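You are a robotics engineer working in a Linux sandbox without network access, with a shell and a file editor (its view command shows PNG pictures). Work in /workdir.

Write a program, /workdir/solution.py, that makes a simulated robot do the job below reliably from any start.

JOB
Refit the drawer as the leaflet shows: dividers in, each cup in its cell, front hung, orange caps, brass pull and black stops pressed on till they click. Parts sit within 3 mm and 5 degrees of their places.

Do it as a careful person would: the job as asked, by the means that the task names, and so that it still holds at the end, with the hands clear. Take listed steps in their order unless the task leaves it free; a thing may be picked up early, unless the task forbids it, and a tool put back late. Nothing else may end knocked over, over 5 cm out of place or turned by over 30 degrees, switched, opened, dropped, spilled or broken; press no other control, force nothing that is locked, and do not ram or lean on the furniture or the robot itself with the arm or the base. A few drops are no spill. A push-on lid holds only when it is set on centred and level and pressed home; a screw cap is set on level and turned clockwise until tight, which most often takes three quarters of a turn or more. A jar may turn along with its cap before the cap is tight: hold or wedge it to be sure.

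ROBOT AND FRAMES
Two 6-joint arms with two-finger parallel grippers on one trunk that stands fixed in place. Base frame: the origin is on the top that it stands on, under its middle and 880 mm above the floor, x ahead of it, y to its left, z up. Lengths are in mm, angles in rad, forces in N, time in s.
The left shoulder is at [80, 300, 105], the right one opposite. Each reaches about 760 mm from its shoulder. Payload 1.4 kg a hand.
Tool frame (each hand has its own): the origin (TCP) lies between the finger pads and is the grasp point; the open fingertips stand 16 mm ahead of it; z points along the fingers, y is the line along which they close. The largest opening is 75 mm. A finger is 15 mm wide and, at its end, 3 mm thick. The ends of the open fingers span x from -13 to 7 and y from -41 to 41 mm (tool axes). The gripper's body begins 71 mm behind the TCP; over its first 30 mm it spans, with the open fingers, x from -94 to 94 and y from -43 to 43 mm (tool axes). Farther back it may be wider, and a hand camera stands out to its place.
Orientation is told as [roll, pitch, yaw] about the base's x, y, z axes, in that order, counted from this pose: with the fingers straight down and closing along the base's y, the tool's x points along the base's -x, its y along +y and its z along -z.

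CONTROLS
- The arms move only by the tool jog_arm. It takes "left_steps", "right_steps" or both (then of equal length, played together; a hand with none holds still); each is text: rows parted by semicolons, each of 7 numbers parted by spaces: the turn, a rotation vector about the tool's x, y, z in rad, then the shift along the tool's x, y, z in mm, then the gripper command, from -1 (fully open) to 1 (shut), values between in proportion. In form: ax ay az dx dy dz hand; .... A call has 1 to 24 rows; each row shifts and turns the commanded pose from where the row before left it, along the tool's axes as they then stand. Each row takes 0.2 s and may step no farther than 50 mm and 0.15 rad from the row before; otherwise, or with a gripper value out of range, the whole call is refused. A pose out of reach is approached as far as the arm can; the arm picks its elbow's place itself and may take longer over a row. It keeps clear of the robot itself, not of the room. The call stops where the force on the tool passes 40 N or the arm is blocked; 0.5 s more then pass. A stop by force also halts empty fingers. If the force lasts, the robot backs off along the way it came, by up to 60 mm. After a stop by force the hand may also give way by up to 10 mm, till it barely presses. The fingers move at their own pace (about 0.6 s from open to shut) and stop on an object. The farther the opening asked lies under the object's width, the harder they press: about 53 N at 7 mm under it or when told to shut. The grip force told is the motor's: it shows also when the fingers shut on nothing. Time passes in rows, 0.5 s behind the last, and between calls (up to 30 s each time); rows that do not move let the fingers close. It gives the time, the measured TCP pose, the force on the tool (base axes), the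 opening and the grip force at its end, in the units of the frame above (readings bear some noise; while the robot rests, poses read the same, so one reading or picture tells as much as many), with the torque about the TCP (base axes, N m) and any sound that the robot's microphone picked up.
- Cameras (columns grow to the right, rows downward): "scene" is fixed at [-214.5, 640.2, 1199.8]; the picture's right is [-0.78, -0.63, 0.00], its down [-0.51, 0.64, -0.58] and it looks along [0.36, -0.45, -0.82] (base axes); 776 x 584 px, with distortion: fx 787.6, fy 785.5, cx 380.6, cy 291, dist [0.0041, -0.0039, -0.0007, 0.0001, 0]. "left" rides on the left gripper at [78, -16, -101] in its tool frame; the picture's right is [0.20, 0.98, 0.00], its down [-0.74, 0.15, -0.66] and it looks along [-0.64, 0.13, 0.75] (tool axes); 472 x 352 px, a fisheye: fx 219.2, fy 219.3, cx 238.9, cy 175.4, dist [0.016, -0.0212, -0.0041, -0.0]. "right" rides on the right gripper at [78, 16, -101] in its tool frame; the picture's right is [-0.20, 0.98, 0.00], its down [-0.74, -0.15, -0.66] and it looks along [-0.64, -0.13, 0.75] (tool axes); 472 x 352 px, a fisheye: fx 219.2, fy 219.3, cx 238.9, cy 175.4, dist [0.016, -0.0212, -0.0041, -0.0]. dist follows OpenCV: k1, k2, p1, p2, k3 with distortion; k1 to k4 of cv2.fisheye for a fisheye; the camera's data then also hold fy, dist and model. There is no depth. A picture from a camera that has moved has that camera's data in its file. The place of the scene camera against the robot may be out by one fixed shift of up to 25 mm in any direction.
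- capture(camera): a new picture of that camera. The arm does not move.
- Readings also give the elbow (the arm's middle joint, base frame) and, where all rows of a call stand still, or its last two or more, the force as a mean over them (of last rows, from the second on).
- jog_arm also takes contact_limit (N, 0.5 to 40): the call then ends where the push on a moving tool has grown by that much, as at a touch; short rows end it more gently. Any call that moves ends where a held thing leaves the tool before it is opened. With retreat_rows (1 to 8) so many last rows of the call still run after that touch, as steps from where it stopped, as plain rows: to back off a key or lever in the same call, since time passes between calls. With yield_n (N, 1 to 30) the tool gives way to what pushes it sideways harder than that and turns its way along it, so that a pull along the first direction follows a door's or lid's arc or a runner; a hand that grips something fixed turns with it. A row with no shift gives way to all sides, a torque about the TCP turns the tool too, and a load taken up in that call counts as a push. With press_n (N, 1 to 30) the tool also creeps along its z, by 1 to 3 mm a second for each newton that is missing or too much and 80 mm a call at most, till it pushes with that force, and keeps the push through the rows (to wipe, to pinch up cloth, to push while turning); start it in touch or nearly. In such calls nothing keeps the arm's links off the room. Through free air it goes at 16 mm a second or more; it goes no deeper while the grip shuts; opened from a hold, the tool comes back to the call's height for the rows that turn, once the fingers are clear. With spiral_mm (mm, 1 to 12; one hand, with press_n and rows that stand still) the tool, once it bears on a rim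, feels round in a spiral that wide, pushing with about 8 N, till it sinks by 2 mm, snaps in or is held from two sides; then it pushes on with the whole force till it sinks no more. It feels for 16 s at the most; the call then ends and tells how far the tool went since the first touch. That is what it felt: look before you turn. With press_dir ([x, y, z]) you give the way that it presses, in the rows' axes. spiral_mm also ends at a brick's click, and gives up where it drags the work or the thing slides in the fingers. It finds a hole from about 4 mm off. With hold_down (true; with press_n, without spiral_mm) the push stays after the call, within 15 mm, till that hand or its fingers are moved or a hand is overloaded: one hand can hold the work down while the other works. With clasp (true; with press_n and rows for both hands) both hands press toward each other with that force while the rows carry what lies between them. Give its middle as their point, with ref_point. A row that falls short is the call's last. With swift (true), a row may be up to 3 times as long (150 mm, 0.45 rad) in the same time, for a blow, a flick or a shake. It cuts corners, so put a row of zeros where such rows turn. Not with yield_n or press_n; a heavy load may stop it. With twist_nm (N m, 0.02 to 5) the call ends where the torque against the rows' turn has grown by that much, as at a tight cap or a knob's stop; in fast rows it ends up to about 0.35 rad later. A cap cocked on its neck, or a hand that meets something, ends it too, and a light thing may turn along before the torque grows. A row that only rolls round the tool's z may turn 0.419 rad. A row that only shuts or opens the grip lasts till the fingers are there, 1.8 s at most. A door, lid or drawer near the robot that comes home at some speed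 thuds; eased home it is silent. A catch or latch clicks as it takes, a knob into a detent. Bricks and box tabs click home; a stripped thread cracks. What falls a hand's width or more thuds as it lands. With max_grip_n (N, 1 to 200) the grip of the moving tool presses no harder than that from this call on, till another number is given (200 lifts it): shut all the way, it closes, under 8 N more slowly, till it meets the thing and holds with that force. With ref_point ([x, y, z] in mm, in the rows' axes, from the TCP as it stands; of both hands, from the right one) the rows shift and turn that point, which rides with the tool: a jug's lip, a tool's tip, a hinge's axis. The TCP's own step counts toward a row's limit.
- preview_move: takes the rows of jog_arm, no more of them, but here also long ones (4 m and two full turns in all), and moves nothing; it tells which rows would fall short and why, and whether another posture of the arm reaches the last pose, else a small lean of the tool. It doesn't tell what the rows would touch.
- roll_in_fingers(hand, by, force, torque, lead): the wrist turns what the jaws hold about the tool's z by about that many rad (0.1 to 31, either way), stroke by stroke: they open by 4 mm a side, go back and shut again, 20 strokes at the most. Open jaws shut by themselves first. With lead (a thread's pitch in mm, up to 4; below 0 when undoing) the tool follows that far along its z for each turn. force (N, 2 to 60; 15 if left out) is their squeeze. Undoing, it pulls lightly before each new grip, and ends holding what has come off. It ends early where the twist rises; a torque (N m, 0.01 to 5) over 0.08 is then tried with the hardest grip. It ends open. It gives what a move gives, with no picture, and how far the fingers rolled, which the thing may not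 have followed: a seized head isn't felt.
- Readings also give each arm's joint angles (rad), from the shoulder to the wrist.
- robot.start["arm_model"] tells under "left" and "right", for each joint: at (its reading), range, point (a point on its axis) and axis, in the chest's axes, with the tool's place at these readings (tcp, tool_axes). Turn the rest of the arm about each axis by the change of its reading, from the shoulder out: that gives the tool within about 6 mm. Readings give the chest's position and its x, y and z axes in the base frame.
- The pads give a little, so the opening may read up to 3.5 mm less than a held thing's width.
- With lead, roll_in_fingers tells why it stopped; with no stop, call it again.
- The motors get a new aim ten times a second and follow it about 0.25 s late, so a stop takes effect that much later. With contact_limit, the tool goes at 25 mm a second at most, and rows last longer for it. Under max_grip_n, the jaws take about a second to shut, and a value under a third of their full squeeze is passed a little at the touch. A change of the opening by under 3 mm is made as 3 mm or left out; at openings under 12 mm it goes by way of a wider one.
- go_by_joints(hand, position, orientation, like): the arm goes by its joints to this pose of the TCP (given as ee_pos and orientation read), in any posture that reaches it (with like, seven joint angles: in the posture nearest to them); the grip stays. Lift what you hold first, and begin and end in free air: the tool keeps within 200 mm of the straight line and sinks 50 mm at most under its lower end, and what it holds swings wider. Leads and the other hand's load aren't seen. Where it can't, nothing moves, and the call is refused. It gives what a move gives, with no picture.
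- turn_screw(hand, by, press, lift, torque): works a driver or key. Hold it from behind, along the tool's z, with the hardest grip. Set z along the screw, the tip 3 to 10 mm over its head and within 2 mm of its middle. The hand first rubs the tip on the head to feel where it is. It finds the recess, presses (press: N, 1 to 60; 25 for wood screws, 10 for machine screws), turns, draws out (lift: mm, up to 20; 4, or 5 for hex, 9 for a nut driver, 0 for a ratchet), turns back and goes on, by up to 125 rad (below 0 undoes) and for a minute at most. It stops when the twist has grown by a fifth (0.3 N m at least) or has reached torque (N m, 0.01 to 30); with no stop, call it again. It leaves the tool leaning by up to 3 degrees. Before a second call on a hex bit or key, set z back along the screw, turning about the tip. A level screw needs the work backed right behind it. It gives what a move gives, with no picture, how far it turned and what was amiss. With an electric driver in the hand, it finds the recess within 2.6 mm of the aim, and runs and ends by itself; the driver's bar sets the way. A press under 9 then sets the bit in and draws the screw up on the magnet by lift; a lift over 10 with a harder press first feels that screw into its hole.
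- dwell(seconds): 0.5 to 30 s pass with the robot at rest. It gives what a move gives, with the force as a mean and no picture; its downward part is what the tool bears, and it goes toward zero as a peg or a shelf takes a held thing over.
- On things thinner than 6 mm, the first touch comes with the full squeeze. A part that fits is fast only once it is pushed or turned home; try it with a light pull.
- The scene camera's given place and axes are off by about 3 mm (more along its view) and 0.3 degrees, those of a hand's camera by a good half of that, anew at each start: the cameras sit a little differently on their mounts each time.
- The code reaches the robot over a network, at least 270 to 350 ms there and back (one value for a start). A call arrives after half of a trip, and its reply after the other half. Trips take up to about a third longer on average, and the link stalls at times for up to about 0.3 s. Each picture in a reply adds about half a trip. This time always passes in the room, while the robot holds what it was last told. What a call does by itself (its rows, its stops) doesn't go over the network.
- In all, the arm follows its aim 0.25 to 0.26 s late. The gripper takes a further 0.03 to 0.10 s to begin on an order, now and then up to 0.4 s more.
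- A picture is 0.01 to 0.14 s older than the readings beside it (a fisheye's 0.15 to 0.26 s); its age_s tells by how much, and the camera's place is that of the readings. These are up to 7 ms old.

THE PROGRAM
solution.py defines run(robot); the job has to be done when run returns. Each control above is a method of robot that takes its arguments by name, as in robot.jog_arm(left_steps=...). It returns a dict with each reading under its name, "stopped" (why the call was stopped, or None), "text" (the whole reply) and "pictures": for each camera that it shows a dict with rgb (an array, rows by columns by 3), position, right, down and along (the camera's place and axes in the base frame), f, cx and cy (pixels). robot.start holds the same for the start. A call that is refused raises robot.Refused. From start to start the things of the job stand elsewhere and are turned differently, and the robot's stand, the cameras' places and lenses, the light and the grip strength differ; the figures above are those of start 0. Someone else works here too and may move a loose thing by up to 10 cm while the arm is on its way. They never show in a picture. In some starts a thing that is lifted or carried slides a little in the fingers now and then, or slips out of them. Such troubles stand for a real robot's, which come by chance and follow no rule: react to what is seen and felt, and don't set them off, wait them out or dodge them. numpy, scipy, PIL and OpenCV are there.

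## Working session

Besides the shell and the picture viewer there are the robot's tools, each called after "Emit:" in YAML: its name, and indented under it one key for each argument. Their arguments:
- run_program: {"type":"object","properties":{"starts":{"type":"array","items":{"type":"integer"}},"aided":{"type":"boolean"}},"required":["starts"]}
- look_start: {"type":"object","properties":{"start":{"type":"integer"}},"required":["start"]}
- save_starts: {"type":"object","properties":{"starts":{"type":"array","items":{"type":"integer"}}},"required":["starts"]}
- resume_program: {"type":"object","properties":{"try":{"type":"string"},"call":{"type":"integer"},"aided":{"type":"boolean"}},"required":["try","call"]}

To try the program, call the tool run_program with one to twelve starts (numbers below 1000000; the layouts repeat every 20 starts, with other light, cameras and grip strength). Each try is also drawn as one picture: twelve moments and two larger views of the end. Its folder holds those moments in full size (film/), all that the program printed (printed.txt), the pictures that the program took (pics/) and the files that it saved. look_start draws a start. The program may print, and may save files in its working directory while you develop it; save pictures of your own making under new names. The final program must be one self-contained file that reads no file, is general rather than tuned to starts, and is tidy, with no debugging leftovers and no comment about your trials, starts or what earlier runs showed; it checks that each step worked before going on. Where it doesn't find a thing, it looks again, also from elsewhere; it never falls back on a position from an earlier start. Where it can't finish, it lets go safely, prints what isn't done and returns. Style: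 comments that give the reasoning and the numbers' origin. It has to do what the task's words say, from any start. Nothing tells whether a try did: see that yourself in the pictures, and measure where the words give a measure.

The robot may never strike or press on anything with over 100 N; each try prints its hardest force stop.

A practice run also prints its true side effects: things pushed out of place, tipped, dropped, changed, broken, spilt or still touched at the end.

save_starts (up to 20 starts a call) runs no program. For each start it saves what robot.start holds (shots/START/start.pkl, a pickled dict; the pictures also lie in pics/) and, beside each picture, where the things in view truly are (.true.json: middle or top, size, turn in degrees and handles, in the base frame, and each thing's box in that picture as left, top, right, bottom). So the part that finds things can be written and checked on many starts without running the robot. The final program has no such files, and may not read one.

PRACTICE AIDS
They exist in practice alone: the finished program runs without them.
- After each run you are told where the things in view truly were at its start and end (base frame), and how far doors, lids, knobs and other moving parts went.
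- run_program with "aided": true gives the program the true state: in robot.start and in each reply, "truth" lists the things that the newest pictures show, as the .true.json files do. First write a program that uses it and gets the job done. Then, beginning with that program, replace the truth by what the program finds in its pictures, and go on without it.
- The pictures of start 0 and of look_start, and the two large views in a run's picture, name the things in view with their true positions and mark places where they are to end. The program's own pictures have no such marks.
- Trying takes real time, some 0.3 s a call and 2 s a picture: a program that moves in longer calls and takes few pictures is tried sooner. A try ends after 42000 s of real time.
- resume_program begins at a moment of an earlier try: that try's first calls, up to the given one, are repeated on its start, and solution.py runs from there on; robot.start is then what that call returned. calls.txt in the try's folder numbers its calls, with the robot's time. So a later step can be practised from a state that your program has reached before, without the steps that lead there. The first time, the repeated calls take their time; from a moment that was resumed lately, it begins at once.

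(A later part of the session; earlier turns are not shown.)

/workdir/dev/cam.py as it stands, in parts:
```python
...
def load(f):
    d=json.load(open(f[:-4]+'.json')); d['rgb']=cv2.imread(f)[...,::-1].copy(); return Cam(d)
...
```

```bash
cd /workdir; cat src/d_arm.py src/g_job.py
```

```text
# ---------------------------------------------------------------- arms

JOINTS = [0, 1, 3, 4, 5, 6]     # the readings' third angle is always zero
ROW_TIME = 0.2

# Per joint, from the shoulder out.
STIFFNESS = np.array([85, 85, 85, 10, 10, 10]) * 1e3        # N mm per rad of command error
FRICTION = np.array([6, 17, 15, 12, 11, 10]) * 1e-3         # rad of command error before it moves
PLAY = np.array([2.9, 0.8, 0.5, 1.7, 1.7, 2.3]) * 1e-3      # rad that the link trails the motor
DELAY = np.array([0.08, 0.08, 0.08, 0.2, 0.2, 0.2])         # s that it trails a moving command
RUN_UP = np.array([14, 0, 0, 0, -24, 24]) * 1e-3            # rad, for joints that a descent leaves still

# What the pictures teach about an arm, and how far each figure may be out at first: the base's
# shift and turn against the kit, the joints' zeros, their sag per 100 mm of the hand's lever,
# the camera's seat, and an error of each joint that holds only near the present posture.
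BASE, ZERO, SAG, SEAT, NEAR = (slice(i, i + 6) for i in range(0, 30, 6))
DOUBT = np.array([30, 30, 8, 0.02, 0.02, 0.08] + [0.01, 0.02, 0.02, 0.045, 0.045, 0.045]
                 + [1e-4, 0.004, 0.004, 0.015, 0.015, 0.005] + [1.5, 1.5, 2, 0.003, 0.003, 0.003]
                 + [0.0015, 0.0015, 0.0015, 0.0025, 0.0025, 0.0025])
VIEW_NOISE = spread_of([0.15] * 3, [0.001] * 3)     # what the edge model itself is out by


class Arm:
    """One arm. Its angles are the motors' readings, less the play."""

    def __init__(self, robot, side):
        self.robot, self.side, self.sign = robot, side, 1 if side == "left" else -1
        start, model = robot.start, robot.start["arm_model"][side]
        chest = np.array(start["chest position"])
        self.rest = np.array(model["at"])[JOINTS]
        self.limits = np.array(model["range"])[JOINTS].T
        self.points = np.array(model["point"])[JOINTS] + chest
        self.axes = unit(np.array(model["axis"])[JOINTS])
        self.screws = np.zeros((6, 4, 4))
        self.screws[:, :3, :3] = np.cross(np.eye(3), self.axes[:, None])
        self.screws[:, :3, 3] = np.cross(self.points, self.axes)
        self.rest_tool = frame(model["tcp"] + chest, turn_of(np.array(model["tool_axes"]).T))
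        self.lens = Lens(start["pictures"][side])
        self.mount = inv(self.told_pose(start)) @ camera_pose(start["pictures"][side])
        self.state, self.spread = np.zeros(30), np.diag(DOUBT ** 2)
        self.state[0] = -300        # first guess: the drawer is amid the space that both hands reach
        self.motors, self.play = np.array(start[side + "_joint angles"])[JOINTS], np.zeros(6)
        # Per joint, how far the command must lead: a part for either way, and one that changes
        # sign with the way. Their spread is in units of one move's scatter.
        self.leads = np.stack([np.zeros(6), FRICTION + PLAY], 1)
        self.lead_spread = np.tile(np.diag([2.0, 0.7]), (6, 1, 1))
        self.tie, self.ties, self.settled = self.mount, 0, False
        self.popped = False                 # a push fit was heard to come loose
        self.work = self.load = None        # the part that it last touched, and the one that it holds
        self.in_hand = self.grip = self.hand_opening = None
        self.forearm = Thing("forearm")
        self.forearm.block((-40, 300), (-45, 45), (-45, 70), spacing=60)
        self.pedestal = Thing("pedestal")
        self.pedestal.block((-50, 50), (-50, 50), (0, 150), spacing=60)
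        x, y, _ = -self.points[0]           # the robot's mast, between the two pedestals
        self.pedestal.block((x - 60, x + 50), (y - 50, y + 50), (0, 600), spacing=60)
        self.read(start)
        self.command, self.synced, self.asked_opening = self.motors, False, self.opening
        self.seen_at = self.home = self.angles

    # -- kinematics

    def chain(self, angles):
        """The model's tool pose and Jacobian in the robot's frame, and the joints' places."""
        change = (angles - self.rest)[..., None, None]
        steps = (np.eye(4) + np.sin(change) * self.screws
                 + (1 - np.cos(change)) * (self.screws @ self.screws))
        links = [steps[..., 0, :, :]]
        for joint in range(1, 6):
            links.append(links[-1] @ steps[..., joint, :, :])
        tool, links = links[-1] @ self.rest_tool, np.stack(links, -3)
        axes = (links[..., :3, :3] @ self.axes[..., None])[..., 0]
        places = carry(links, self.points[:, None])[..., 0, :]
        slopes = np.concatenate([np.cross(axes, tool[..., None, :3, 3] - places), axes], -1)
        return tool, np.swapaxes(slopes, -1, -2), places

    def model(self, angles):
        return self.chain(angles)[0]

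    def tool(self, angles=None, state=None):
        """Where the tool truly is, in the kit's frame, by what the pictures have taught."""
        angles = self.angles if angles is None else angles
        state = self.state if state is None else state
        levers = (self.chain(angles)[1][..., 2, :] - self.chain(self.rest)[1][2]) / 100
        true = angles + state[..., ZERO] + state[..., SAG] * levers + state[..., NEAR]
        return self.base(state) @ self.model(true)

    @staticmethod
    def base(state):
        return frame(turn=state[..., 3:6]) @ frame(state[..., :3])

    def seat(self, state=None):
        seat = (self.state if state is None else state)[..., SEAT]
        return self.mount @ frame(seat[..., :3], seat[..., 3:])

    def camera(self, state=None):
        return self.tool(state=state) @ self.seat(state)

    def slopes(self, angles):
        """The Jacobian in the kit's axes."""
        return np.kron(np.eye(2), self.base(self.state)[:3, :3]) @ self.chain(angles + self.state[ZERO])[1]

    def solve(self, pose, guess=None):
        """Angles that put the tool at pose; not a number where there are none."""
        if guess is None:
            # Turn the resting posture toward the pose, and its last joint to the pose's yaw.
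            local = inv(self.base(self.state)) @ pose
            offset = carry(local, np.array([[-44.0, 0, -180]]))[..., 0, :] - self.points[0]
            bearing = np.arctan2(offset[..., 1], offset[..., 0])
            yaw = np.arctan2(-local[..., 0, 1], local[..., 1, 1])
            guess = np.broadcast_to(self.rest, bearing.shape + (6,)).copy()
            guess[..., 0] = bearing * self.axes[0, 2]
            guess[..., 5] = (yaw - bearing + np.pi) % (2 * np.pi) - np.pi
        angles = np.broadcast_to(guess, pose.shape[:-2] + (6,)).copy()
        for _ in range(16):
            error = gap(self.tool(angles), pose)[..., None]
            step = np.linalg.solve(self.slopes(angles) + 1e-9 * np.eye(6), error)[..., 0]
            size = np.abs(step).max(-1, keepdims=True)
            angles += step * np.minimum(1, 0.4 / (size + 1e-12))
            if size.max() < 2e-5:
                break
        return np.where(size < 1e-3, angles, np.nan)

    def margin(self, angles):
        """How far the nearest joint is from its limit; -1 where there are no angles."""
        free = np.minimum(angles - self.limits[0], self.limits[1] - angles).min(-1)
        return np.nan_to_num(free, nan=-1.0)

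    def elbow_room(self, angles):
        """Roughly, the mm that hand, camera and load have to spare from the own base and upper arm."""
        tool, _, places = self.chain(angles)
        points, radii = np.array([(0, 0, -100), self.mount[:3, 3]]), [115, 70]
        if self.load:
            ends = carry(self.in_hand, self.load.skin[::10])
            points, radii = np.vstack([points, ends]), radii + [60] * len(ends)
        points, spare = carry(tool, points), []
        for low, high in ((places[..., 0, :] * (1, 1, 0), places[..., 1, :]),
                          (places[..., 1, :], places[..., 2, :])):
            bone, offset = (high - low)[..., None, :], points - low[..., None, :]
            share = ((offset * bone).sum(-1) / (bone ** 2).sum(-1)).clip(0, 1)
            spare.append((norm(offset - share[..., None] * bone, axis=-1) - radii).min(-1))
        return np.minimum(*spare)

    # -- learning from pictures

    def camera_slopes(self):
        return gap(self.camera(), self.camera(self.state + 1e-5 * np.eye(30))).T / 1e-5

    def camera_spread(self):
        """Let the near errors fade with the way gone, and tell how unsure the camera's pose is."""
        keep = np.ones(30)
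        keep[NEAR] = np.exp(-norm(self.angles - self.seen_at) / 0.6 - 0.03)
        self.state, self.seen_at = self.state * keep, self.angles
        self.spread = self.spread * np.outer(keep, keep) + np.diag(DOUBT ** 2 * (1 - keep ** 2))
        slopes = self.camera_slopes()
        return slopes @ self.spread @ slopes.T + VIEW_NOISE

    def learn(self, camera, information):
        """A Kalman step, given the camera's likeliest pose after a picture."""
        before = self.state
        for _ in range(3):
            slopes = self.camera_slopes()
            spread = slopes @ self.spread @ slopes.T + VIEW_NOISE
            gain = self.spread @ slopes.T @ inv(spread)
            self.state = before + gain @ (gap(self.camera(), camera) + slopes @ (self.state - before))
        self.spread = self.spread - gain @ (spread - inv(inv(spread) + information)) @ gain.T
        self.update_bodies()

    def learn_seat(self):
        """The pads hold a part in their middle. Where it seems to be off, the camera's seat is."""
        slopes = np.zeros(30)
        slopes[SEAT][:3] = self.mount[1, :3]
        pull = self.spread @ slopes
        gain = pull / (slopes @ pull + 0.6 ** 2)        # one picture tells it to about 0.6 mm
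        self.state = self.state - gain * (self.in_hand @ self.grip.pose)[1, 3]
        self.spread = self.spread - np.outer(gain, pull)
        self.in_hand = inv(self.tool()) @ self.load.pose
        self.update_bodies()

    # -- readings

    def told_pose(self, reply):
        turn = Rotation.from_euler("xyz", reply[self.side + "_orientation"]).as_rotvec()
        return frame(reply[self.side + "_ee_pos"], turn) @ DOWN

    def read(self, reply):
        self.opening, self.force = reply[self.side + "_opening"], reply[self.side + "_contact_force"]
        heard = reply.get("heard") or ""
        self.popped |= "pop" in heard
        if self.work and ("snap" in heard or "click" in heard):
            self.work.snapped = True
        self.read_pose(self.told_pose(reply), np.array(reply[self.side + "_joint angles"])[JOINTS])

    def read_pose(self, told, motors):
        """Take the motors' angles from the told pose, which is steadier than their own readings."""
        for _ in range(3):
            tool, slopes, _ = self.chain(motors)
            motors = motors + np.linalg.solve(slopes, gap(tool, told))
        self.play = np.clip(self.play + motors - self.motors, -PLAY, PLAY)
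        self.motors, self.angles = motors, motors - self.play
        self.update_bodies()

    def update_bodies(self):
        opening = round(self.opening)
        if opening != self.hand_opening:
            self.hand_opening, self.hand = opening, self.shape(opening)
            self.mask = self.lens.mask(make_hand(opening), self.mount)
        self.hand.pose = self.tool()
        elbow, wrist = carry(self.base(self.state), self.chain(self.angles)[2][2:4])
        x, y, z = wrist - elbow
        self.forearm.pose = upright(*elbow, np.arctan2(y, x)) @ frame(turn=(0, -np.arctan2(z, np.hypot(x, y)), 0))
        self.pedestal.pose = self.base(self.state) @ frame(self.points[0] * (1, 1, 0))
        if self.load:
            self.load.pose = self.hand.pose @ self.in_hand

    def bodies(self):
        return [self.hand, self.forearm, self.pedestal]

    def shape(self, opening):
        """The gripper with its camera, a 20 mm cube on a stick."""
        hand = make_hand(opening)
        x, y, z = self.mount[:3, 3]
        hand.block((x - 13, x + 15), (y - 13, y + 13), (z + 9, z - 19), spacing=30)
        return hand

    def snap(self):
        """A picture. Its camera's place is the newest reading, by way of their mean tie at rest."""
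        picture = self.robot.capture(camera=self.side)["pictures"][self.side]
        camera = camera_pose(picture)
        if self.settled:
            self.ties += 1
            step = gap(self.tie, inv(self.model(self.motors)) @ camera) / self.ties
            self.tie = motion(step, self.tie[:3, 3]) @ self.tie
        self.read_pose(camera @ inv(self.tie), self.motors)
        self.settled = False
        return picture["rgb"]

    # -- moving

    def rows(self, commands):
        poses = self.model(np.vstack([self.command, commands]))
        steps = inv(poses[:-1]) @ poses[1:]
        grip = np.full((len(steps), 1), np.clip(1 - self.asked_opening / 37.5, -1, 1))
        table = np.hstack([turn_of(steps[:, :3, :3]), steps[:, :3, 3], grip])
        return {self.side + "_steps": "; ".join(" ".join("%.5f" % v for v in row) for row in table)}

    def can_follow(self, path, other=None, other_path=()):
        """Ask the robot, which knows best where it would meet itself. The other arm moves after."""
        path = path[::-1][::len(path) // 20 + 1][::-1]      # it takes 24 rows at most
        rows = self.rows(np.vstack([path] + [path[-1]] * len(other_path)))
        if len(other_path):
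            rows.update(other.rows(np.vstack([other.command] * len(path) + [other_path])))
        try:
            return "fall short" not in self.robot.preview_move(**rows)["text"]
        except self.robot.Refused:
            return False

    def send(self, commands, **options):
        """Command these motor angles, one set a row."""
        ends = np.vstack([self.command, np.clip(commands, *(self.limits + [[0.002], [-0.002]]))])
        steps = gap(self.model(ends[:-1]), self.model(ends[1:]))
        rows = np.maximum(norm(steps[:, :3], axis=1) / 46, norm(steps[:, 3:], axis=1) / 0.14)
        commands = np.vstack([np.linspace(a, b, int(n) + 2)[1:]         # a row's limits: 50, 0.15
                              for a, b, n in zip(ends, ends[1:], rows)])
        for first in range(0, len(commands), 24):
            chunk = commands[first:first + 24]
            try:
                reply = self.robot.jog_arm(**self.rows(chunk), **options)
            except self.robot.Refused as refusal:
                raise Setback("a move was refused: %s" % refusal)
            self.command, self.settled = chunk[-1], False
            self.read(reply)
            if reply["stopped"] or "short" in reply["text"]:
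                self.command, self.synced = self.motors, False
                raise Setback("the %s arm stopped: %s" % (self.side, reply["stopped"] or "no reach"))

    def sync(self):
        """In free air: set the command outright, since rows only tell changes of it."""
        pose = self.model(self.motors)
        turn = Rotation.from_matrix((pose @ DOWN)[:3, :3]).as_euler("xyz")
        try:
            reply = self.robot.go_by_joints(hand=self.side, position=pose[:3, 3].tolist(),
                                            orientation=turn.tolist(),
                                            like=np.insert(self.motors, 2, 0).tolist())
        except self.robot.Refused:
            return
        self.command, self.synced = self.motors, True
        self.read(reply)

    def bearing(self, angles, force):
        """The command's lead that makes the soft joints push with force (N, kit's axes)."""
        return (np.swapaxes(self.slopes(angles)[..., :3, :], -1, -2) @ force[..., None])[..., 0] / STIFFNESS

    def follow(self, path, speed, settle=3, push=0.0, free=True):
        """Move along a path of angles, commanding ahead of friction and weight.

        speed (mm/s) and push (N, downward) hold for the whole path or for each of its points.
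        The error left by a move through free air teaches how far ahead to command next time.
        """
        path = np.vstack([self.angles, path])
        # The way of the farthest point of the hand or of a divider, about 200 mm out.
        steps = gap(self.model(path[:-1]), self.model(path[1:]))
        ways = np.maximum(norm(steps[:, :3], axis=1), np.abs(np.diff(path, axis=0)).max(1) * 250)
        times = np.r_[0, np.cumsum(ways / speed + 1e-6)]
        # An even pace with soft ends; these last longer for a fast move.
        even = np.ones(int(np.ceil(times[-1] / ROW_TIME)))
        eased = np.r_[0, np.cumsum(np.convolve(even, np.ones(2 + 2 * (np.min(speed) > 50))))]
        eased *= times[-1] / eased[-1]
        aims = np.stack([np.interp(eased, times, column) for column in path.T], 1)
        pushes = np.interp(eased, times[1:], np.broadcast_to(push, len(ways))) - self.weight()
        pace = np.vstack([aims[2:] - aims[:-2], np.zeros(6)]) / (2 * ROW_TIME)
        senses, sense, anchor, turned = [], np.zeros(6), aims[0].copy(), aims[0].copy()
        for aim in np.vstack([aims[2:], aims[-1]]):
            moving = (np.abs(aim - anchor) > 2e-3) | ((aim - anchor) * sense > 0)
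            turned = np.where(moving & (np.sign(aim - anchor) != sense), anchor, turned)
            sense, anchor = np.where(moving, np.sign(aim - anchor), sense), np.where(moving, aim, anchor)
            senses.append(sense)
        commands = (aims[1:] + self.leads[:, 0] + np.array(senses) * self.leads[:, 1] + DELAY * pace
                    + self.bearing(aims[1:], pushes[1:, None] * (0, 0, -1)))
        self.send(np.vstack([commands] + [commands[-1]] * settle))
        # The readings miss a turn back within the call, which takes up the play anew.
        sense = np.where(np.abs(aims[-1] - turned) > 8e-3, sense, 0)
        self.play = np.where(sense != 0, sense * PLAY, self.play)
        self.read_pose(self.model(self.motors), self.motors)
        self.lead_spread[:, 0, 0] += (norm(path[-1] - path[0]) / 0.8) ** 2 + 0.06
        self.settled = settle >= 3
        # Lag and friction leave the hand about 10 mm off at most.
        if free and norm(gap(self.model(aims[-1]), self.model(self.angles))[:3]) > 20:
            self.relax()
            self.synced = False
            raise Setback("the %s arm is held up" % self.side)
        if free and self.settled:
            basis = np.stack([np.abs(sense), sense], 1)
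            pull = (self.lead_spread @ basis[..., None])[..., 0]
            gain = pull / ((pull * basis).sum(1, keepdims=True) + 1)
            self.leads += gain * np.clip(aims[-1] - self.angles, -0.025, 0.025)[:, None]
            self.lead_spread -= gain[:, :, None] * pull[:, None]

    def holds(self, part):
        """Whether the fingers stand as far apart as with this part between them."""
        return -part.give < self.opening - self.grip.width < 2

    def weight(self):
        return self.load.weight if self.load else 0.0

    def reach(self, poses):
        """The angles, near the present ones, for these tool poses."""
        path = self.solve(np.array(poses), self.angles)
        if self.margin(path).min() < 0:
            raise Setback("the %s arm cannot reach" % self.side)
        return path

    def slide(self, pose, speed, **options):
        """Go straight to a tool pose."""
        self.follow(self.reach(straight(self.tool(), pose)), speed, **options)

    def approach(self, poses, speed=9, free=True):
        """Come down on the first tool pose, and go on through the others at speed.

        Small corrections are lost in the friction. So each joint takes a run-up, always from
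        the same side, and trails its command as it did the time before.
        """
        onward = [pose for a, b in zip(poses, poses[1:]) for pose in straight(a, b)]
        path = self.reach([raised(poses[0], 8), poses[0]] + onward)
        path[0] += RUN_UP
        self.follow(path, np.r_[30, 16, [speed] * len(onward)], free=free)

    def lift(self, height):
        """Go straight up by height, slowly at first; where the arm ends, stop short of it."""
        heights = np.linspace(0, height, int(height / 8) + 2)[1:]
        path = self.solve(np.array([raised(self.tool(), h) for h in heights]), self.angles)
        usable = np.logical_and.accumulate(self.margin(path) > 0)
        if usable.any():
            self.follow(path[usable], np.where(heights < 22, 25, 70)[usable])

    def relax(self):
        """Put each command in the middle of its joint's friction, so that nothing presses."""
        slack = self.angles + self.leads[:, 0] + self.bearing(self.angles, np.array([0, 0, self.weight()]))
        count = int(np.abs(slack - self.command).max() / 0.04) + 1
        self.send(np.linspace(self.command, slack, count + 1)[1:])

    def set_opening(self, opening, **options):
        self.asked_opening = opening
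        self.send(np.array([self.command] * 3), **options)


# ---------------------------------------------------------------- the job

CUP_COLOURS = ("red", "blue", "yellow", "white")
FRONT_PLACE = upright(-121, 0, RIM - BRACKET_UNDERSIDE)
CAP_SEAT = FRONT_PLACE[2, 3] + BRACKET_TOP


class Job(Fitter):

    def __init__(self, robot):
        self.front = make_front()
        parts = [self.front]
        parts += [make_divider("short divider", 206, LONG_GROOVES, 0) for _ in SHORT_GROOVES]
        parts += [make_divider("long divider", 306, SHORT_GROOVES, 36) for _ in LONG_GROOVES]
        parts += [make_cup(colour) for colour in CUP_COLOURS] + [make_pull()]
        parts += [make_plug("orange cap", "orange", 16, 16, FRONT_STUD_TOP - CAP_SEAT) for _ in FRONT_STUDS]
        parts += [make_plug("black stop", "black", 18, 14, BACK_STUD_TOP - RIM) for _ in BACK_STUDS]
        super().__init__(robot, parts)
        self.plan = {}

    def survey(self):
        """Find the kit and its parts with both hand cameras, and read the leaflet."""
        views = []
        for part in self.parts:
            part.found = part.known = False
        for arm in self.arms:
            arm.sync()
            arm.set_opening(0)
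            arm.slide(raised(arm.tool(), 20), 60)
            arm.follow([arm.solve(hand_pose((0, 190 * arm.sign, 165), -1.4 * arm.sign, 0.1))], FAST)
            views.append(self.look(arm))
            self.go(arm, arm.solve(hand_pose((-20, 70 * arm.sign, 150), -0.3 * arm.sign, 0.15)))
            views.append(self.look(arm))
            arm.home = arm.solve(hand_pose((0, 300 * arm.sign, 160), 0, 0.1))
            spots = np.mgrid[-140:210:25, 190:441:25, 50:51].reshape(3, -1).T * (1., arm.sign, 1)
            for _ in range(5):
                views.append(self.scout(arm, spots, views))
            self.go(arm, arm.home)
        for kind in dict.fromkeys(part.name for part in self.parts):
            twins = [part for part in self.parts if part.name == kind]
            self.detect(twins, views, BOARD + np.array(twins[0].stands))
        self.read_plan(views)
        for part in self.parts:
            if part.found:
                part.holders.pose = part.pose
                self.fixed.append(part.holders)

    def read_plan(self, views):
        """Tell from the leaflet's plan which cell each cup belongs in."""
        patch = np.array(list(itertools.product((-10, 0, 10), repeat=2)))
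        on_sheet = PLAN_MIDDLE + PLAN_SCALE * (CELLS[:, None] + patch)[..., ::-1]
        points = carry(self.leaflet.pose, np.insert(on_sheet, 0, -0.5, axis=2))
        for _ in range(4):
            hues = np.array([colour_at(cell, views, solids_of(self.fixed))[:2] for cell in points])
            hues -= np.median(hues, 0)      # most cells show the bare wood, in the same light
            for colour in CUP_COLOURS:
                printed = 0.55 * np.subtract(COLOURS[colour], COLOURS["birch"])[:2]     # print is paler
                misses = norm(hues - printed, axis=1)
                if misses.min() < norm(printed) / 2:
                    self.plan[colour] = CELLS[misses.argmin()]
            if len({tuple(cell) for cell in self.plan.values()}) == len(CUP_COLOURS):
                return
            self.plan, views = {}, [self.scout(self.right, points[:, 4], views) for _ in range(2)]
        raise Setback("the leaflet's plan cannot be read")

    def find(self, part):
        """Look for a part round where it last was, then over the whole board and the table before it."""
        spots, views = np.mgrid[-240:210:25, -437:440:25, 50:51].reshape(3, -1).T * 1.0, []
        distances = norm(spots[:, :2] - part.pose[:2, 3], axis=1)
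        near = spots[distances < distances.min() + 130]
        for spots, arms in ((near, [self.left if near[:, 1].mean() > 0 else self.right]), (spots, self.arms)):
            for arm in arms:
                views += [self.scout(arm, spots, views) for _ in range(3 + len(arms) // 2)]
                self.make_way()
            self.detect([part], views, [*BOARD + np.array(part.stands), 0, FLOOR])
            if part.found:
                return
        raise Setback("the %s cannot be found" % part.name)

    def steps(self):
        """The leaflet's order: each step is a method and its arguments."""
        def fit(kind, goal):
            spare = [part for part in self.parts if part.name == kind and not part.placed]
            return self.install, max(spare, key=lambda part: part.found), goal

        yield self.survey,
        for x in LONG_GROOVES:
            yield fit("long divider", upright(x, 0, FLOOR, np.pi / 2))
        for y in SHORT_GROOVES:
            yield fit("short divider", upright(0, y, FLOOR))
        # From the back, so that the hands reach over no cup.
        for colour, (x, y) in sorted(self.plan.items(), key=lambda entry: -entry[1][0]):
            yield fit(colour + " cup", upright(x, y, FLOOR))
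        yield fit("front", FRONT_PLACE)
        for x, y in FRONT_STUDS:
            yield fit("orange cap", upright(x, y, CAP_SEAT))
        yield fit("brass pull", FRONT_PLACE @ frame((-PULL_HOLES, 0, 85 - PULL_SEAT)))
        for x, y in BACK_STUDS:
            yield fit("black stop", upright(x, y, RIM))

    def finish(self):
        """Put down what a hand still holds, bring the hands clear and tell what is left to do."""
        for _ in range(3):
            try:
                self.recover()
                for arm in self.arms:
                    if arm.load:
                        self.put_away(arm)
                self.make_way()
                break
            except Setback as setback:
                self.note(setback)
        left = [part.name for part in self.parts if not part.placed]
        print("Not fitted: %s." % ", ".join(left) if left else "The drawer is refitted.")


def run(robot):
    job = Job(robot)
    try:
        for step in job.steps():
            job.persist(*step)
    except Setback as setback:
        print("Giving up, since %s." % setback)
    job.finish()
```

```bash
cd /workdir; cat dev/step.sh; cat dev/ld.py; cat dev/wrap.py; ls runs | tail -15
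```

```text
#!/bin/bash
# step.sh RUN STEP [grep -v]
awk -v s=$2 '/=== STEP/{f=($5==s)} f' runs/$1*/out.txt | grep -v " look \|ALIGN\|RELEASE\|PICK\|INSERT\|preview_move\| route \| opening${3:+\\|$3}" | sed -E 's/^\[([0-9]+) [0-9]+s\] +/\1 /; s/ +/ /g; s/\[ /[/g; s/ \]/]/g; s/(\.[0-9])[0-9]([] ])/\1\2/g; s/(orange cap|black stop|brass pull|long divider|short divider) //; s/err \[[^]]*\] //; s/(moved \[[^ ]+ [^ ]+ [^ ]+) [^]]*\]/\1]/; s/(xyz \[[^ ]+ [^ ]+ [^ ]+) [^]]*\]/\1]/; s/follow //; s/measure/m/' | cut -c1-${W:-150}
# load sources + a run's log for offline work
import sys,pickle,time,glob
exec(''.join(open(f).read() for f in sorted(glob.glob('/workdir/src/*.py'))))
np.set_printoptions(precision=2,suppress=True,linewidth=190)
class Fake:
    class Refused(Exception): pass
    def preview_move(s,**k): return dict(text='')
def showp(T): return '%s %s' % (np.round(T[:3, 3] + (297, 0, 0), 1), np.round(np.degrees(Rotation.from_matrix(T[:3, :3]).as_euler('xyz')), 1))
MM=np.array([1,1,1,1e3,1e3,1e3])
class Run:
    def __init__(s,name):
        s.dir=glob.glob('/workdir/runs/%s*'%name)[0]; d=pickle.load(open(s.dir+'/log.pkl','rb')); s.log=d['log']; s.states=d['states']
        s.robot=Fake(); s.robot.start=s.log[0]['r']; s.job=Job(s.robot); s.looks={e['n']:e for e in s.log if e['k']=='look'}
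        if s.states:
            for a,d in zip((s.job.left,s.job.right),pickle.loads(s.states[min(s.states)])['arms']): a.__dict__.update(d)
    def world(s,w):
        for p,d in zip(s.job.parts,w['parts']):
            if len(d)==4: p.pose,p.known,p.found,p.placed=d[0].copy(),*d[1:]
        for a,(pose,o) in zip((s.job.left,s.job.right),w['hands']):
            a.opening=o; a.load=None; a.update_bodies(); a.hand.pose=pose.copy()
    def at(s,n):
        for e in s.looks.values():
            if e['n']<=n:
                a=getattr(s.job,e['side']); a.state=e['state']; a.angles=e['angles']; a.motors=e['motors']; a.command=e['command']; last=e
        s.world(last['world'])
    def view(s,n):
        e=s.looks[n]; a=getattr(s.job,e['side']); rgb=cv2.imdecode(e['png'],1)
        o=e['world']['hands'][e['side']=='right'][1]
        v=View(a.lens,e['pose'].copy(),a.lens.mask(make_hand(o),a.mount),rgb); v.arm=a; v.rgb=rgb; v.n=n; v.located=e['located']; return v
    def overlay(s,view,things,sc=2,dots=True,label=''):
        im=cv2.resize(view.rgb,None,fx=sc,fy=sc,interpolation=cv2.INTER_CUBIC)
        if dots:
          for th in things:
            for e in view.visible_edges([th],s.job.obstacles(view.arm)):
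              for t in (.25,.75):
                u=(view.pixels(e[0]*t+e[1]*(1-t))+.5)*sc-.5; cv2.circle(im,tuple(np.round(u*16).astype(int)),10,(0,255,0) if isinstance(th,Part) else (0,255,255),-1,cv2.LINE_AA,4)
        im=np.ascontiguousarray(im[::-1,::-1]); return im
def sheet(ims,cols,f='v/a.png',labels=None):
    ims=[np.ascontiguousarray(i) for i in ims]
    for i,l in zip(ims,labels or []): cv2.putText(i,str(l),(4,14),0,.5,(255,255,0),1)
    while len(ims)%cols: ims.append(ims[0]*0)
    cv2.imwrite('/workdir/'+f,np.vstack([np.hstack(ims[i:i+cols]) for i in range(0,len(ims),cols)])[...,::-1])
def crop(r,n,P,half=45,size=400,things=(),gain=1.3):
    """virtual pinhole view toward P (base frame), up = z"""
    v=r.view(n); P=np.array(P,float)-(297,0,0); eye=v.pose[:3,3]; w=(P-eye)/norm(P-eye); up=np.array([0,0,1.]) if abs(w[2])<.95 else np.array([1.,0,0])
    rt=np.cross(w,up); rt/=norm(rt); dn=np.cross(w,rt); g=(np.arange(size)-size/2+.5)/size*2*half
    pts=P+g[None,:,None]*rt+g[:,None,None]*dn; px=v.pixels(pts).astype(np.float32)
    im=cv2.remap(v.rgb,px,None,cv2.INTER_CUBIC); im=(255*np.clip(im/255.*gain,0,1)**.8).astype(np.uint8)
    def to(Q):
        d=Q-eye; d=d/(d@w)[...,None]*norm(P-eye); return (np.stack([d@rt,d@dn],-1)/half/2*size+size/2-.5)
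    for th in things:
        for e in v.visible_edges([th],th.solids()):
            for t in (.15,.5,.85): cv2.circle(im,tuple(np.round(to(e[0]*t+e[1]*(1-t))*16).astype(int)),12,(0,255,255),-1,cv2.LINE_AA,4)
    return im
def view_list(r):
    import re
    return [(int(m[1]),np.array(m[2].split(),float)+(0 if 1 else 0),m[3]) for m in re.finditer(r'\[(\d+) \d+s\] VIEW \[(.*?)\] (.*)',open(r.dir+'/printed.txt').read())]
def truth(dirname, which='start'):
    import json,re
    n=int(dirname.split('start')[-1])%20; out={}
    for f in glob.glob('/workdir/shots/%d/pics/*scene.true.json'%n):
        d=json.load(open(f))
        for t in (d if isinstance(d,list) else d.get('things',d)): out[t['name'],tuple(t['centre'])]=t
    T=[]
    for (name,c),t in out.items():
        nm={'sage drawer front panel':'front','brass edge pull':'brass pull','locking cap':'orange cap','rubber stop':'black stop'}.get(name,name.replace(' insert',''))
        if not any(w in nm for w in ('front','pull','cap','stop','divider',' cup')): continue
        yaw=np.radians(t['yaw']+(0 if 'divider' in nm else 90)); c=np.array(c)
        if nm=='front': c=c+(0,-17.5,0)
        T.append((nm,upright(c[0]-297,c[1],t['foot_top_z'][0],yaw)))
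    return T


# ======================================================== development only
import pickle, time, traceback, functools, base64, zlib
np.set_printoptions(precision=2, suppress=True, linewidth=200)
LOG = []; DEV = dict(n=0, clock=0.0, job=None, depth=0)
OUT = open('out.txt', 'w')
def say(*a): print('[%d %.0fs]' % (DEV['n'], DEV['clock']) + ' ' * DEV['depth'], *a, file=OUT, flush=True)
class Spy:
    def __init__(s, robot): s.r = robot; s.start = robot.start; s.Refused = robot.Refused
    def __getattr__(s, name):
        f = getattr(s.r, name)
        def g(**kw):
            DEV['n'] += 1
            try: r = f(**kw)
            except s.r.Refused as e: say('REFUSED', name, e); raise
            DEV['clock'] = r.get('clock', DEV['clock'])
            extra = [l for l in r['text'].split('\n') if not l.startswith(('clock', 'left_', 'right_', 'chest', 'left joints', 'right joints', 'truth', 'every row', 'stops so far'))]
            if name != 'capture' and (extra or r.get('stopped')): say('  <%s>' % name, r.get('stopped'), ' | '.join(extra)[:400])
            if name == 'capture':
                DEV['pic'] = r['pictures'][kw['camera']]; DEV['truth'] = r.get('truth')
            LOG.append(dict(k=name, n=DEV['n'], kw={k: v for k, v in kw.items() if 'steps' not in k}, side=[k for k in kw if 'steps' in k], r={k: v for k, v in r.items() if k not in ('pictures', 'text')}))
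            return r
        return g
def snapshot(job):
    return dict(parts=[(p.pose.copy(), p.known, p.found, p.placed) for p in job.parts], hands=[(a.hand.pose.copy(), a.hand_opening) for a in (job.left, job.right)], nfixed=len(job.fixed))
def hook(cls, name, after=None, before=None):
    if not hasattr(cls, name): return
    f = getattr(cls, name)
    @functools.wraps(f)
    def g(self, *a, **k):
        pre = before(self, *a, **k) if before else None
        DEV['depth'] += 1
        try: out = f(self, *a, **k)
        finally: DEV['depth'] -= 1
        if after: after(self, out, pre, *a, **k)
        return out
    setattr(cls, name, g)
MM = np.array([1, 1, 1, 1e3, 1e3, 1e3])
def showp(T): return '%s %s' % (np.round(T[:3, 3] + (297, 0, 0), 1), np.round(np.degrees(Rotation.from_matrix(T[:3, :3]).as_euler('xyz')), 1))
def a_locate(s, out, pre, *a): DEV.setdefault('fits', []).append(round(float(out[0]), 2)); DEV['info'] = out[2]
def a_look(s, view, pre, arm):
    say('look', arm.side[0], DEV['fits'][:3], len(DEV['fits']), 'innov', gap(pre, view.pose) * MM); DEV['fits'] = []
    view.n = DEV['n']
    LOG.append(dict(k='look', n=DEV['n'], side=arm.side, pose=view.pose.copy(), info=DEV['info'], located=view.located, angles=arm.angles, motors=arm.motors, command=arm.command, state=arm.state.copy(), load=arm.load and arm.load.name, world=snapshot(s),
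                    pic={k: v for k, v in DEV['pic'].items() if k != 'rgb'}, png=cv2.imencode('.jpg', DEV['pic']['rgb'], [1, 97, cv2.IMWRITE_JPEG_SAMPLING_FACTOR, cv2.IMWRITE_JPEG_SAMPLING_FACTOR_444])[1]))
def a_measure(s, fit, pre, part, views, spread, word='measure'):
    if DEV.get('quiet'): return
    say(word, part.name, len(views), 'fit %.2f' % fit, 'moved', gap(pre, part.pose) * MM, 'at', showp(part.pose))
    LOG.append(dict(k='measure', n=DEV['n'], part=s.parts.index(part), before=pre, after=part.pose.copy(), spread=spread, views=[v.n for v in views], fit=fit, world=snapshot(s)))
def a_follow(s, out, pre, path, speed, settle=3, push=0, free=True):
    LOG.append(dict(k='follow', n=DEV['n'], side=s.side, q0=pre[0], c0=pre[1], aim=np.array(path[-1]), q1=s.angles, m1=s.motors, c1=s.command, speed=speed, settle=settle, free=free, load=s.load and s.load.name))
    if VERBOSE or not free: say('follow', s.side[0], 'push %g' % np.max(push), 'err', np.round((s.angles - path[-1]) * 1e3).astype(int), 'xyz', np.round(gap(s.tool(path[-1]), s.tool()) * MM, 1), 'z %.1f' % (s.load or s.hand).pose[2, 3], 'Fz %.0f' % s.force[2])
hook(Bench, 'locate', a_locate); hook(Bench, 'look', a_look, lambda s, arm: arm.camera())
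hook(Bench, 'measure', a_measure, lambda s, part, *a: part.pose.copy())
hook(Arm, 'follow', a_follow, lambda s, *a, **k: (s.angles, s.command))
hook(Arm, 'set_opening', lambda s, o, p, w, **k: say('opening', s.side[0], w, '->', s.opening))
hook(Bench, 'route', lambda s, o, p, arm, goal: say('route', arm.side[0], 'to', showp(arm.tool(goal) @ DOWN), 'ok' if o is not None else 'NONE'))
hook(Fitter, 'choose_move', lambda s, o, p, part, *a: say('grip', o[0].side, part.name, 'pick', showp(part.pose @ o[1].taking @ DOWN), 'w', o[1].width, 'place', showp(o[2] @ o[1].pose @ DOWN), 'final' if o[3] else 'RELAY'))
hook(Bench, 'detect', lambda s, o, p, tw, *v: say('DETECT', tw[0].name, *[showp(t.pose) if t.found else None for t in tw]), lambda s, *a: DEV.update(quiet=True))
hook(Bench, 'detect', lambda *a: DEV.update(quiet=False))
def b_search(s, part, *a, **k): q = DEV.get('quiet'); DEV['quiet'] = True; return q, part.pose.copy()
def a_search(s, fit, pre, part, views, spread, *a):
    DEV['quiet'] = pre[0]; a_measure(s, fit, pre[1], part, views, spread, 'search')
hook(Bench, 'search', a_search, b_search)
hook(Job, 'read_plan', lambda s, *a: say('PLAN', {k: tuple(v.tolist()) for k, v in s.plan.items()}))
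hook(Job, 'find', None, lambda s, p: say('FIND', p.name))
hook(Fitter, 'note', None, lambda s, e: say('SETBACK', e))
hook(Fitter, 'lower', lambda s, o, p, arm, goal, *a, **k: say('SINK', o, 'offset', offset(arm.load, goal).mean(0), offset(arm.load, goal)[:, 2]))
hook(Fitter, 'seated', lambda s, o, p, part, goal: say('CHECK', 'yes' if o else 'NOT'))
for _n in ('insert', 'pick', 'align', 'release', 'stir', 'press', 'find', 'set_down'): hook(Fitter, _n, None, (lambda n: lambda s, *a, **k: say(n.upper(), *[x.name for x in a if isinstance(x, Part)]))(_n))
ARM_KEYS = ('state', 'spread', 'motors', 'play', 'leads', 'lead_spread', 'tie', 'ties', 'command', 'synced', 'asked_opening', 'seen_at', 'home', 'mount', 'rest', 'points', 'axes', 'screws', 'rest_tool', 'limits')
def save_state(job): return dict(arms=[{k: getattr(a, k) for k in ARM_KEYS} for a in (job.left, job.right)], parts=[(p.pose, p.known, p.found, p.placed, p.holders.pose if p.holders in job.fixed else None) for p in job.parts], plan=getattr(job, 'plan', None), n=DEV['n'])
def load_state(job, st):
    for a, d in zip((job.left, job.right), st['arms']):
        a.__dict__.update(d); a.hand_opening = None; a.read(job.left.robot.start)
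    for p, d in zip(job.parts, st['parts']):
        p.pose, p.known, p.found, p.placed, h = d
        if h is not None: p.holders.pose = h; job.fixed.append(p.holders)
    job.plan = st['plan']
    DEV['n'] = st['n']
def run(robot):
    t0 = time.time(); states = {}
    try:
        job = DEV['job'] = Job(Spy(robot)); LOG.append(dict(k='start', n=0, r=robot.start))
        if RESUME: load_state(job, pickle.loads(zlib.decompress(base64.b64decode(RESUME))))
        for i, step in enumerate(job.steps()):
            if i not in STEPS: continue
            states[i] = pickle.dumps(save_state(job)); say('=== STEP', i, 'real %.0f' % (time.time() - t0)); job.persist(*step)
            states[i + 1] = pickle.dumps(save_state(job))
        if i in STEPS: job.finish()
    except Exception:
        say(traceback.format_exc()); print('step', i, traceback.format_exc().strip().split('\n')[-1][:200])
    say('END real %.0f' % (time.time() - t0))
    pickle.dump(dict(log=LOG, states=states), open('log.pkl', 'wb'))
025_start71
025_start72
025_start73
026_start74
026_start75
026_start76
026_start77
026_start78
026_start79
026_start80
026_start81
026_start82
026_start83
026_start84
026_start85
```

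```bash
cd /workdir; W=170 bash dev/step.sh 026_start82 9 | head -80
```

```text
381 === STEP 9 real 1578
386 grip right yellow cup pick [402.2 -243.7 72.] [-0. -25.8 0.] w 52 place [292.7 -60. 86.] [0. -25.8 0.] final
391 search yellow cup 1 fit 0.2 moved [7.9 -0.4 -0.2] at [414.5 -244.1 15.8] [0.2 -0.3 4.9]
393 search yellow cup 1 fit 0.2 moved [2.3 -4.0 -0.] at [416.9 -248.2 15.8] [0.1 -0.6 2.6]
396 SETBACK the fingers missed the yellow cup
399 FIND yellow cup
410 DETECT yellow cup [471.7 -258.9 15.6] [0. 0.1 -0.2]
410 SETBACK no grip on the yellow cup can be reached
410 FIND yellow cup
421 DETECT yellow cup [471.6 -259.1 15.8] [0. -0.1 -0.]
421 SETBACK no grip on the yellow cup can be reached
421 FIND yellow cup
432 DETECT yellow cup [471.8 -258.9 15.3] [0.1 0.1 0.2]
432 SETBACK no grip on the yellow cup can be reached
432 FIND yellow cup
443 DETECT yellow cup [471.7 -258.9 16.] [0.1 -0.4 -0.3]
443 SETBACK no grip on the yellow cup can be reached
443 FIND yellow cup
454 DETECT yellow cup [471.7 -258.8 15.9] [0. -0.1 0.2]
454 SETBACK no grip on the yellow cup can be reached
454 FIND yellow cup
465 DETECT yellow cup [471.6 -258.7 15.8] [0. -0.1 -0.2]
465 SETBACK no grip on the yellow cup can be reached
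465 FIND yellow cup
476 DETECT yellow cup [472.1 -258.5 15.4] [0.2 -0.1 0.2]
476 SETBACK no grip on the yellow cup can be reached
476 FIND yellow cup
487 DETECT yellow cup [471.9 -259.1 15.8] [-0.2 -0.2 0.6]
487 SETBACK no grip on the yellow cup can be reached
487 FIND yellow cup
498 DETECT yellow cup [471.5 -259.1 15.7] [-0.3 0.2 -0.1]
498 SETBACK no grip on the yellow cup can be reached
498 FIND yellow cup
509 DETECT yellow cup [471.7 -258.9 15.7] [0. 0. -0.6]
509 SETBACK no grip on the yellow cup can be reached
509 FIND yellow cup
520 DETECT yellow cup [471.5 -259.3 15.9] [-0.2 -0.1 0.2]
520 SETBACK no grip on the yellow cup can be reached
520 Traceback (most recent call last):
 File "solution.py", line 1978, in run
```

```bash
cd /workdir; for r in runs/02[0-6]*; do grep -h "SETBACK" $r/out.txt 2>/dev/null | sed -E 's/^\[[0-9]+ [0-9]+s\] +SETBACK //' | sed "s|^|$(basename $r) |" ; done | grep -i "left the\|held thing\|slip\|leaves\|missed\|not where" | sort | uniq -c | cut -c1-170
```

```text
      1 020_start48 the right arm stopped: stopped in row 4 (right hand): the held thing left the tool; the commanded pose is now the measured one
      1 020_start49 the orange cap is not where it was
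      9 020_start53 the fingers missed the black stop
      1 023_start54 the black stop is not where it was
      8 023_start54 the orange cap is not where it was
      1 023_start55 the orange cap is not where it was
      4 023_start56 the orange cap is not where it was
      2 023_start57 the orange cap is not where it was
      1 023_start58 the black stop is not where it was
      3 023_start60 the orange cap is not where it was
      1 023_start61 the orange cap is not where it was
      1 023_start61 the red cup is not where it was
      1 024_start55 the fingers missed the black stop
      3 024_start56 the fingers missed the black stop
      1 025_start64 the fingers missed the front
      3 025_start67 the black stop is not where it was
     11 025_start67 the fingers missed the black stop
      9 025_start68 the fingers missed the black stop
      1 025_start69 the right arm stopped: stopped in row 10 (right hand): the held thing left the tool; the commanded pose is now the measured one
      1 025_start70 the front is not where it was
      2 026_start78 the fingers missed the front
      1 026_start78 the left arm stopped: stopped in row 8 (left hand): the held thing left the tool; the commanded pose is now the measured one
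      1 026_start78 the red cup is not where it was
      1 026_start78 the right arm stopped: stopped in row 8 (right hand): the held thing left the tool; the commanded pose is now the measured one
      1 026_start78 the right arm stopped: stopped in row 9 (right hand): the held thing left the tool; the commanded pose is now the measured one
      1 026_start79 the orange cap is not where it was
      1 026_start82 the fingers missed the yellow cup
      1 026_start85 the blue cup is not where it was
      1 026_start85 the fingers missed the front
      1 026_start85 the right arm stopped: stopped in row 4 (right hand): the held thing left the tool; the commanded pose is now the measured one
```

```bash
cd /workdir; W=190 bash dev/step.sh 026_start78 11 "follow" | head -60; ls runs/026_start78
```

```text
483 === STEP 11 real 1757
488 grip right front pick [339.3 -411.3 94.8] [-0.1 -0.1 -0.2] w 18 place [360.2 -371.2 94.] [0. -0. -100.2] RELAY
493 search front 1 fit 0.5 moved [-1.3 -0.3 0.0] at [338. -411.8 16.8] [0.2 0.1 90.]
497 <jog_arm> stopped in row 8 (right hand): the held thing left the tool; the commanded pose is now the md one stopped in row 8 (right hand): the held thing left the tool; the commanded pos
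497 SETBACK the right arm stopped: stopped in row 8 (right hand): the held thing left the tool; the commanded pose is now the md one
501 FIND front
512 DETECT front [335.1 -411.3 16.9] [0.1 -0.1 89.8]
513 grip right front pick [335.3 -411.4 94.9] [0.1 0.1 -0.2] w 18 place [348.3 -370.1 94.] [0. -0. -102.1] RELAY
518 search front 1 fit 0.5 moved [2.4 -0.4 -0.5] at [337.6 -411.7 16.3] [0.1 -0.2 89.9]
522 SET_DOWN
526 m front 1 fit 0.3 moved [0.2 -0.4 -0.8] at [350.4 -372.7 35.5] [0. -0.6 -12.]
526 search front 1 fit 0.4 moved [0.0 0.8 -2.6] at [350.5 -371.9 32.9] [0.4 -0.9 -12.]
531 search front 1 fit 0.4 moved [0.1 -0.4 0.0] at [349.2 -369.6 16.] [0. -0.1 -12.]
534 grip right front pick [349. -369.6 94.] [-0.1 -0. 78.] w 18 place [176. 0. 107.] [0. -0. 90.] final
539 search front 1 fit 0.5 moved [0.4 5.2 -0.0] at [349.7 -364.4 16.] [0.1 -0.1 -12.]
543 <jog_arm> stopped in row 9 (right hand): the held thing left the tool; the commanded pose is now the md one stopped in row 9 (right hand): the held thing left the tool; the commanded pos
543 SETBACK the right arm stopped: stopped in row 9 (right hand): the held thing left the tool; the commanded pose is now the md one
547 FIND front
558 DETECT front [419.4 35.9 -0.] [-0. -0. 179.7]
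558 SETBACK no grip on the front can be reached
558 FIND front
569 DETECT front [418.8 25.4 -0.] [-0. 0. 179.9]
569 SETBACK no grip on the front can be reached
569 FIND front
580 DETECT front [417.9 33.2 0.5] [0. -0.3 -180.]
580 SETBACK no grip on the front can be reached
580 FIND front
591 DETECT front [418.7 27.3 -0.] [-0. 0. -179.9]
591 SETBACK no grip on the front can be reached
591 FIND front
602 DETECT front [418.2 -44.6 0.2] [-0.3 0.4 179.8]
602 SETBACK no grip on the front can be reached
602 FIND front
613 DETECT front [402.2 -119.9 16.] [0. -0.1 -11.6]
614 grip right front pick [402.1 -119.9 94.] [-0.1 -8.6 78.4] w 18 place [176. 0. 107.] [0. -8.6 90.] final
619 search front 1 fit 0.3 moved [1.5 10.2 0.8] at [403.7 -109.6 16.8] [0.2 -0. -11.2]
621 search front 1 fit 0.3 moved [-0.0 -1.3 -0.] at [403.7 -111. 16.8] [0.3 -0. -11.1]
624 SETBACK the fingers missed the front
628 FIND front
639 DETECT front [368.5 -286.2 16.] [-0. 0.1 168.1]
640 grip right front pick [368.4 -286.1 94.] [-0.1 -0. 78.1] w 18 place [321.9 -370.7 94.] [0. -0. -97.7] RELAY
645 search front 1 fit 0.3 moved [-0.2 8.9 -0.0] at [368.3 -277.3 16.] [0.1 0.1 167.8]
647 search front 1 fit 0.3 moved [0.7 1.4 -0.3] at [369. -275.8 15.7] [0.1 0.6 168.2]
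651 SET_DOWN
656 m front 1 fit 0.3 moved [-0. 0.9 -0.6] at [313.3 -361.4 39.6] [2.9 2.2 -5.8]
656 search front 1 fit 0.2 moved [0.1 2.0 -0.9] at [313.5 -359.4 38.7] [4. 2.3 -5.7]
656 search front 1 fit 0.3 moved [2.4 15.0 11.1] at [315.8 -346.3 50.8] [12.7 2.6 -6.]
661 search front 1 fit 0.1 moved [1.4 12.2 0.0] at [312.1 -347.3 16.] [-0. 0. -7.6]
663 FIND front
674 DETECT front [185.3 -38.5 15.4] [-0.2 0.1 -0.3]
675 grip left front pick [185.5 -38.3 93.4] [-0.1 -17.3 -90.2] w 18 place [176. 0. 107.] [0. -17.2 -90.] final
680 search front 1 fit 0.2 moved [0.2 19.8 -0.5] at [185.5 -18.7 14.9] [-0.2 0.1 0.4]
682 search front 1 fit 0.3 moved [1. 7.0 -0.3] at [186.5 -11.6 14.6] [-0.2 0.1 1.5]
684 search front 1 fit 0.3 moved [-0.3 7.8 -0.0] at [186.2 -3.8 14.5] [-0.5 0.2 0.]
690 <jog_arm> stopped in row 8 (left hand): the held thing left the tool; the commanded pose is now the md one stopped in row 8 (left hand): the held thing left the tool; the commanded pose 
690 SETBACK the left arm stopped: stopped in row 8 (left hand): the held thing left the tool; the commanded pose is now the md one
694 FIND front
705 DETECT front [342.5 63.5 15.9] [0. 0. -0.7]
705 SETBACK no grip on the front can be reached
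705 FIND front
calls.txt
film
film.png
log.pkl
out.txt
pics
printed.txt
solution.py
```

```bash
cd /workdir; cat > dev/tr.py <<'EOF'
# tr.py RUN word from to: truth of a thing over time
import sys,pickle,glob
d=pickle.load(open(glob.glob('runs/%s*'%sys.argv[1])[0]+'/log.pkl','rb')); last=None
for e in d['log']:
    if 'r' in e and e['r'].get('truth') and int(sys.argv[3])<=e['n']<=int(sys.argv[4]):
        for t in e['r']['truth']:
            if sys.argv[2] in t['name']:
                s={k:v for k,v in t.items() if k not in('box','name')}
                if s!=last: print(e['n'],s)
                last=s
EOF
python3 dev/tr.py 026_start78 'front panel' 490 700 | cut -c1-260; python3 - <<'EOF'
import pickle,glob
for run,ns in (('026_start78',(497,543)),('020_start48',None),('025_start69',None)):
    d=pickle.load(open(glob.glob('/workdir/runs/%s*'%run)[0]+'/log.pkl','rb'))
    for e in d['log']:
        if e['k']=='jog_arm' and e['r'].get('stopped') and 'left the' in e['r']['stopped']:
            r=e['r']; print(run,e['n'],r['clock'],r['right_ee_pos'],r['right_opening'],r.get('heard'))
EOF
```

```text
490 {'centre': [340.0, -393.0, 62.0], 'size': [360.0, 53.0, 92.0], 'yaw': 0.0, 'tilt': 0, 'foot_top_z': [16.0, 108.0]}
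496 {'centre': [340.0, -394.0, 62.0], 'size': [360.0, 53.0, 92.0], 'yaw': 0.0, 'tilt': 0, 'foot_top_z': [16.0, 108.0]}
497 {'centre': [336.0, -393.0, 62.0], 'size': [360.0, 53.0, 92.0], 'yaw': 0.0, 'tilt': 0, 'foot_top_z': [16.0, 108.0]}
521 {'centre': [336.0, -394.0, 62.0], 'size': [360.0, 53.0, 92.0], 'yaw': 0.0, 'tilt': 0, 'foot_top_z': [16.0, 108.0]}
522 {'centre': [335.0, -394.0, 103.0], 'size': [360.0, 53.0, 92.0], 'yaw': 0.0, 'tilt': 1, 'foot_top_z': [56.0, 150.0]}
524 {'centre': [367.0, -373.0, 105.0], 'size': [360.0, 53.0, 92.0], 'yaw': -102.0, 'tilt': 1, 'foot_top_z': [56.0, 153.0]}
525 {'centre': [368.0, -373.0, 80.0], 'size': [360.0, 53.0, 92.0], 'yaw': -102.0, 'tilt': 1, 'foot_top_z': [32.0, 129.0]}
527 {'centre': [368.0, -369.0, 62.0], 'size': [360.0, 53.0, 92.0], 'yaw': -102.0, 'tilt': 0, 'foot_top_z': [16.0, 108.0]}
529 {'centre': [367.0, -369.0, 62.0], 'size': [360.0, 53.0, 92.0], 'yaw': -102.0, 'tilt': 0, 'foot_top_z': [16.0, 108.0]}
542 {'centre': [368.0, -370.0, 62.0], 'size': [360.0, 53.0, 92.0], 'yaw': -102.0, 'tilt': 1, 'foot_top_z': [16.0, 108.0]}
543 {'centre': [366.0, -369.0, 63.0], 'size': [360.0, 53.0, 92.0], 'yaw': -102.0, 'tilt': 2, 'foot_top_z': [16.0, 109.0]}
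544 {'centre': [367.0, -369.0, 62.0], 'size': [360.0, 53.0, 92.0], 'yaw': -102.0, 'tilt': 0, 'foot_top_z': [16.0, 108.0]}
650 {'centre': [368.0, -369.0, 62.0], 'size': [360.0, 53.0, 92.0], 'yaw': -102.0, 'tilt': 0, 'foot_top_z': [16.0, 108.0]}
651 {'centre': [369.0, -365.0, 100.0], 'size': [360.0, 53.0, 92.0], 'yaw': -102.0, 'tilt': 1, 'foot_top_z': [51.0, 150.0]}
652 {'centre': [370.0, -365.0, 101.0], 'size': [360.0, 53.0, 92.0], 'yaw': -102.0, 'tilt': 1, 'foot_top_z': [51.0, 151.0]}
653 {'centre': [237.0, -535.0, 136.0], 'size': [360.0, 53.0, 92.0], 'yaw': 140.0, 'tilt': 22, 'foot_top_z': [41.0, 232.0]}
654 {'centre': [305.0, -266.0, 123.0], 'size': [360.0, 53.0, 92.0], 'yaw': 84.0, 'tilt': 6, 'foot_top_z': [60.0, 186.0]}
655 {'centre': [308.0, -268.0, 108.0], 'size': [360.0, 53.0, 92.0], 'yaw': 84.0, 'tilt': 13, 'foot_top_z': [23.0, 194.0]}
657 {'centre': [304.0, -268.0, 105.0], 'size': [360.0, 53.0, 92.0], 'yaw': 83.0, 'tilt': 15, 'foot_top_z': [15.0, 195.0]}
659 {'centre': [307.0, -269.0, 105.0], 'size': [360.0, 53.0, 92.0], 'yaw': 82.0, 'tilt': 15, 'foot_top_z': [15.0, 195.0]}
671 {'centre': [311.0, -271.0, 107.0], 'size': [360.0, 53.0, 92.0], 'yaw': 82.0, 'tilt': 16, 'foot_top_z': [15.0, 199.0]}
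674 {'centre': [309.0, -275.0, 104.0], 'size': [360.0, 53.0, 92.0], 'yaw': 82.0, 'tilt': 15, 'foot_top_z': [13.0, 194.0]}
687 {'centre': [309.0, -276.0, 104.0], 'size': [360.0, 53.0, 92.0], 'yaw': 82.0, 'tilt': 15, 'foot_top_z': [13.0, 194.0]}
688 {'centre': [314.0, -282.0, 110.0], 'size': [360.0, 53.0, 92.0], 'yaw': 83.0, 'tilt': 19, 'foot_top_z': [13.0, 208.0]}
690 {'centre': [350.0, -297.0, 79.0], 'size': [360.0, 53.0, 92.0], 'yaw': 95.0, 'tilt': 89, 'foot_top_z': [7.0, 151.0]}
026_start78 497 957.4 [335.1, -416.0, 144.7] 0.0 None
026_start78 543 1075.2 [355.8, -366.6, 149.4] 0.0 None
026_start78 690 1544.0 [301.1, -303.7, 157.2] 26.7 None
020_start48 532 1095.1 [340.9, -364.0, 193.0] 0.0 None
025_start69 397 766.3 [402.9, -241.9, 156.9] 37.1 None
```

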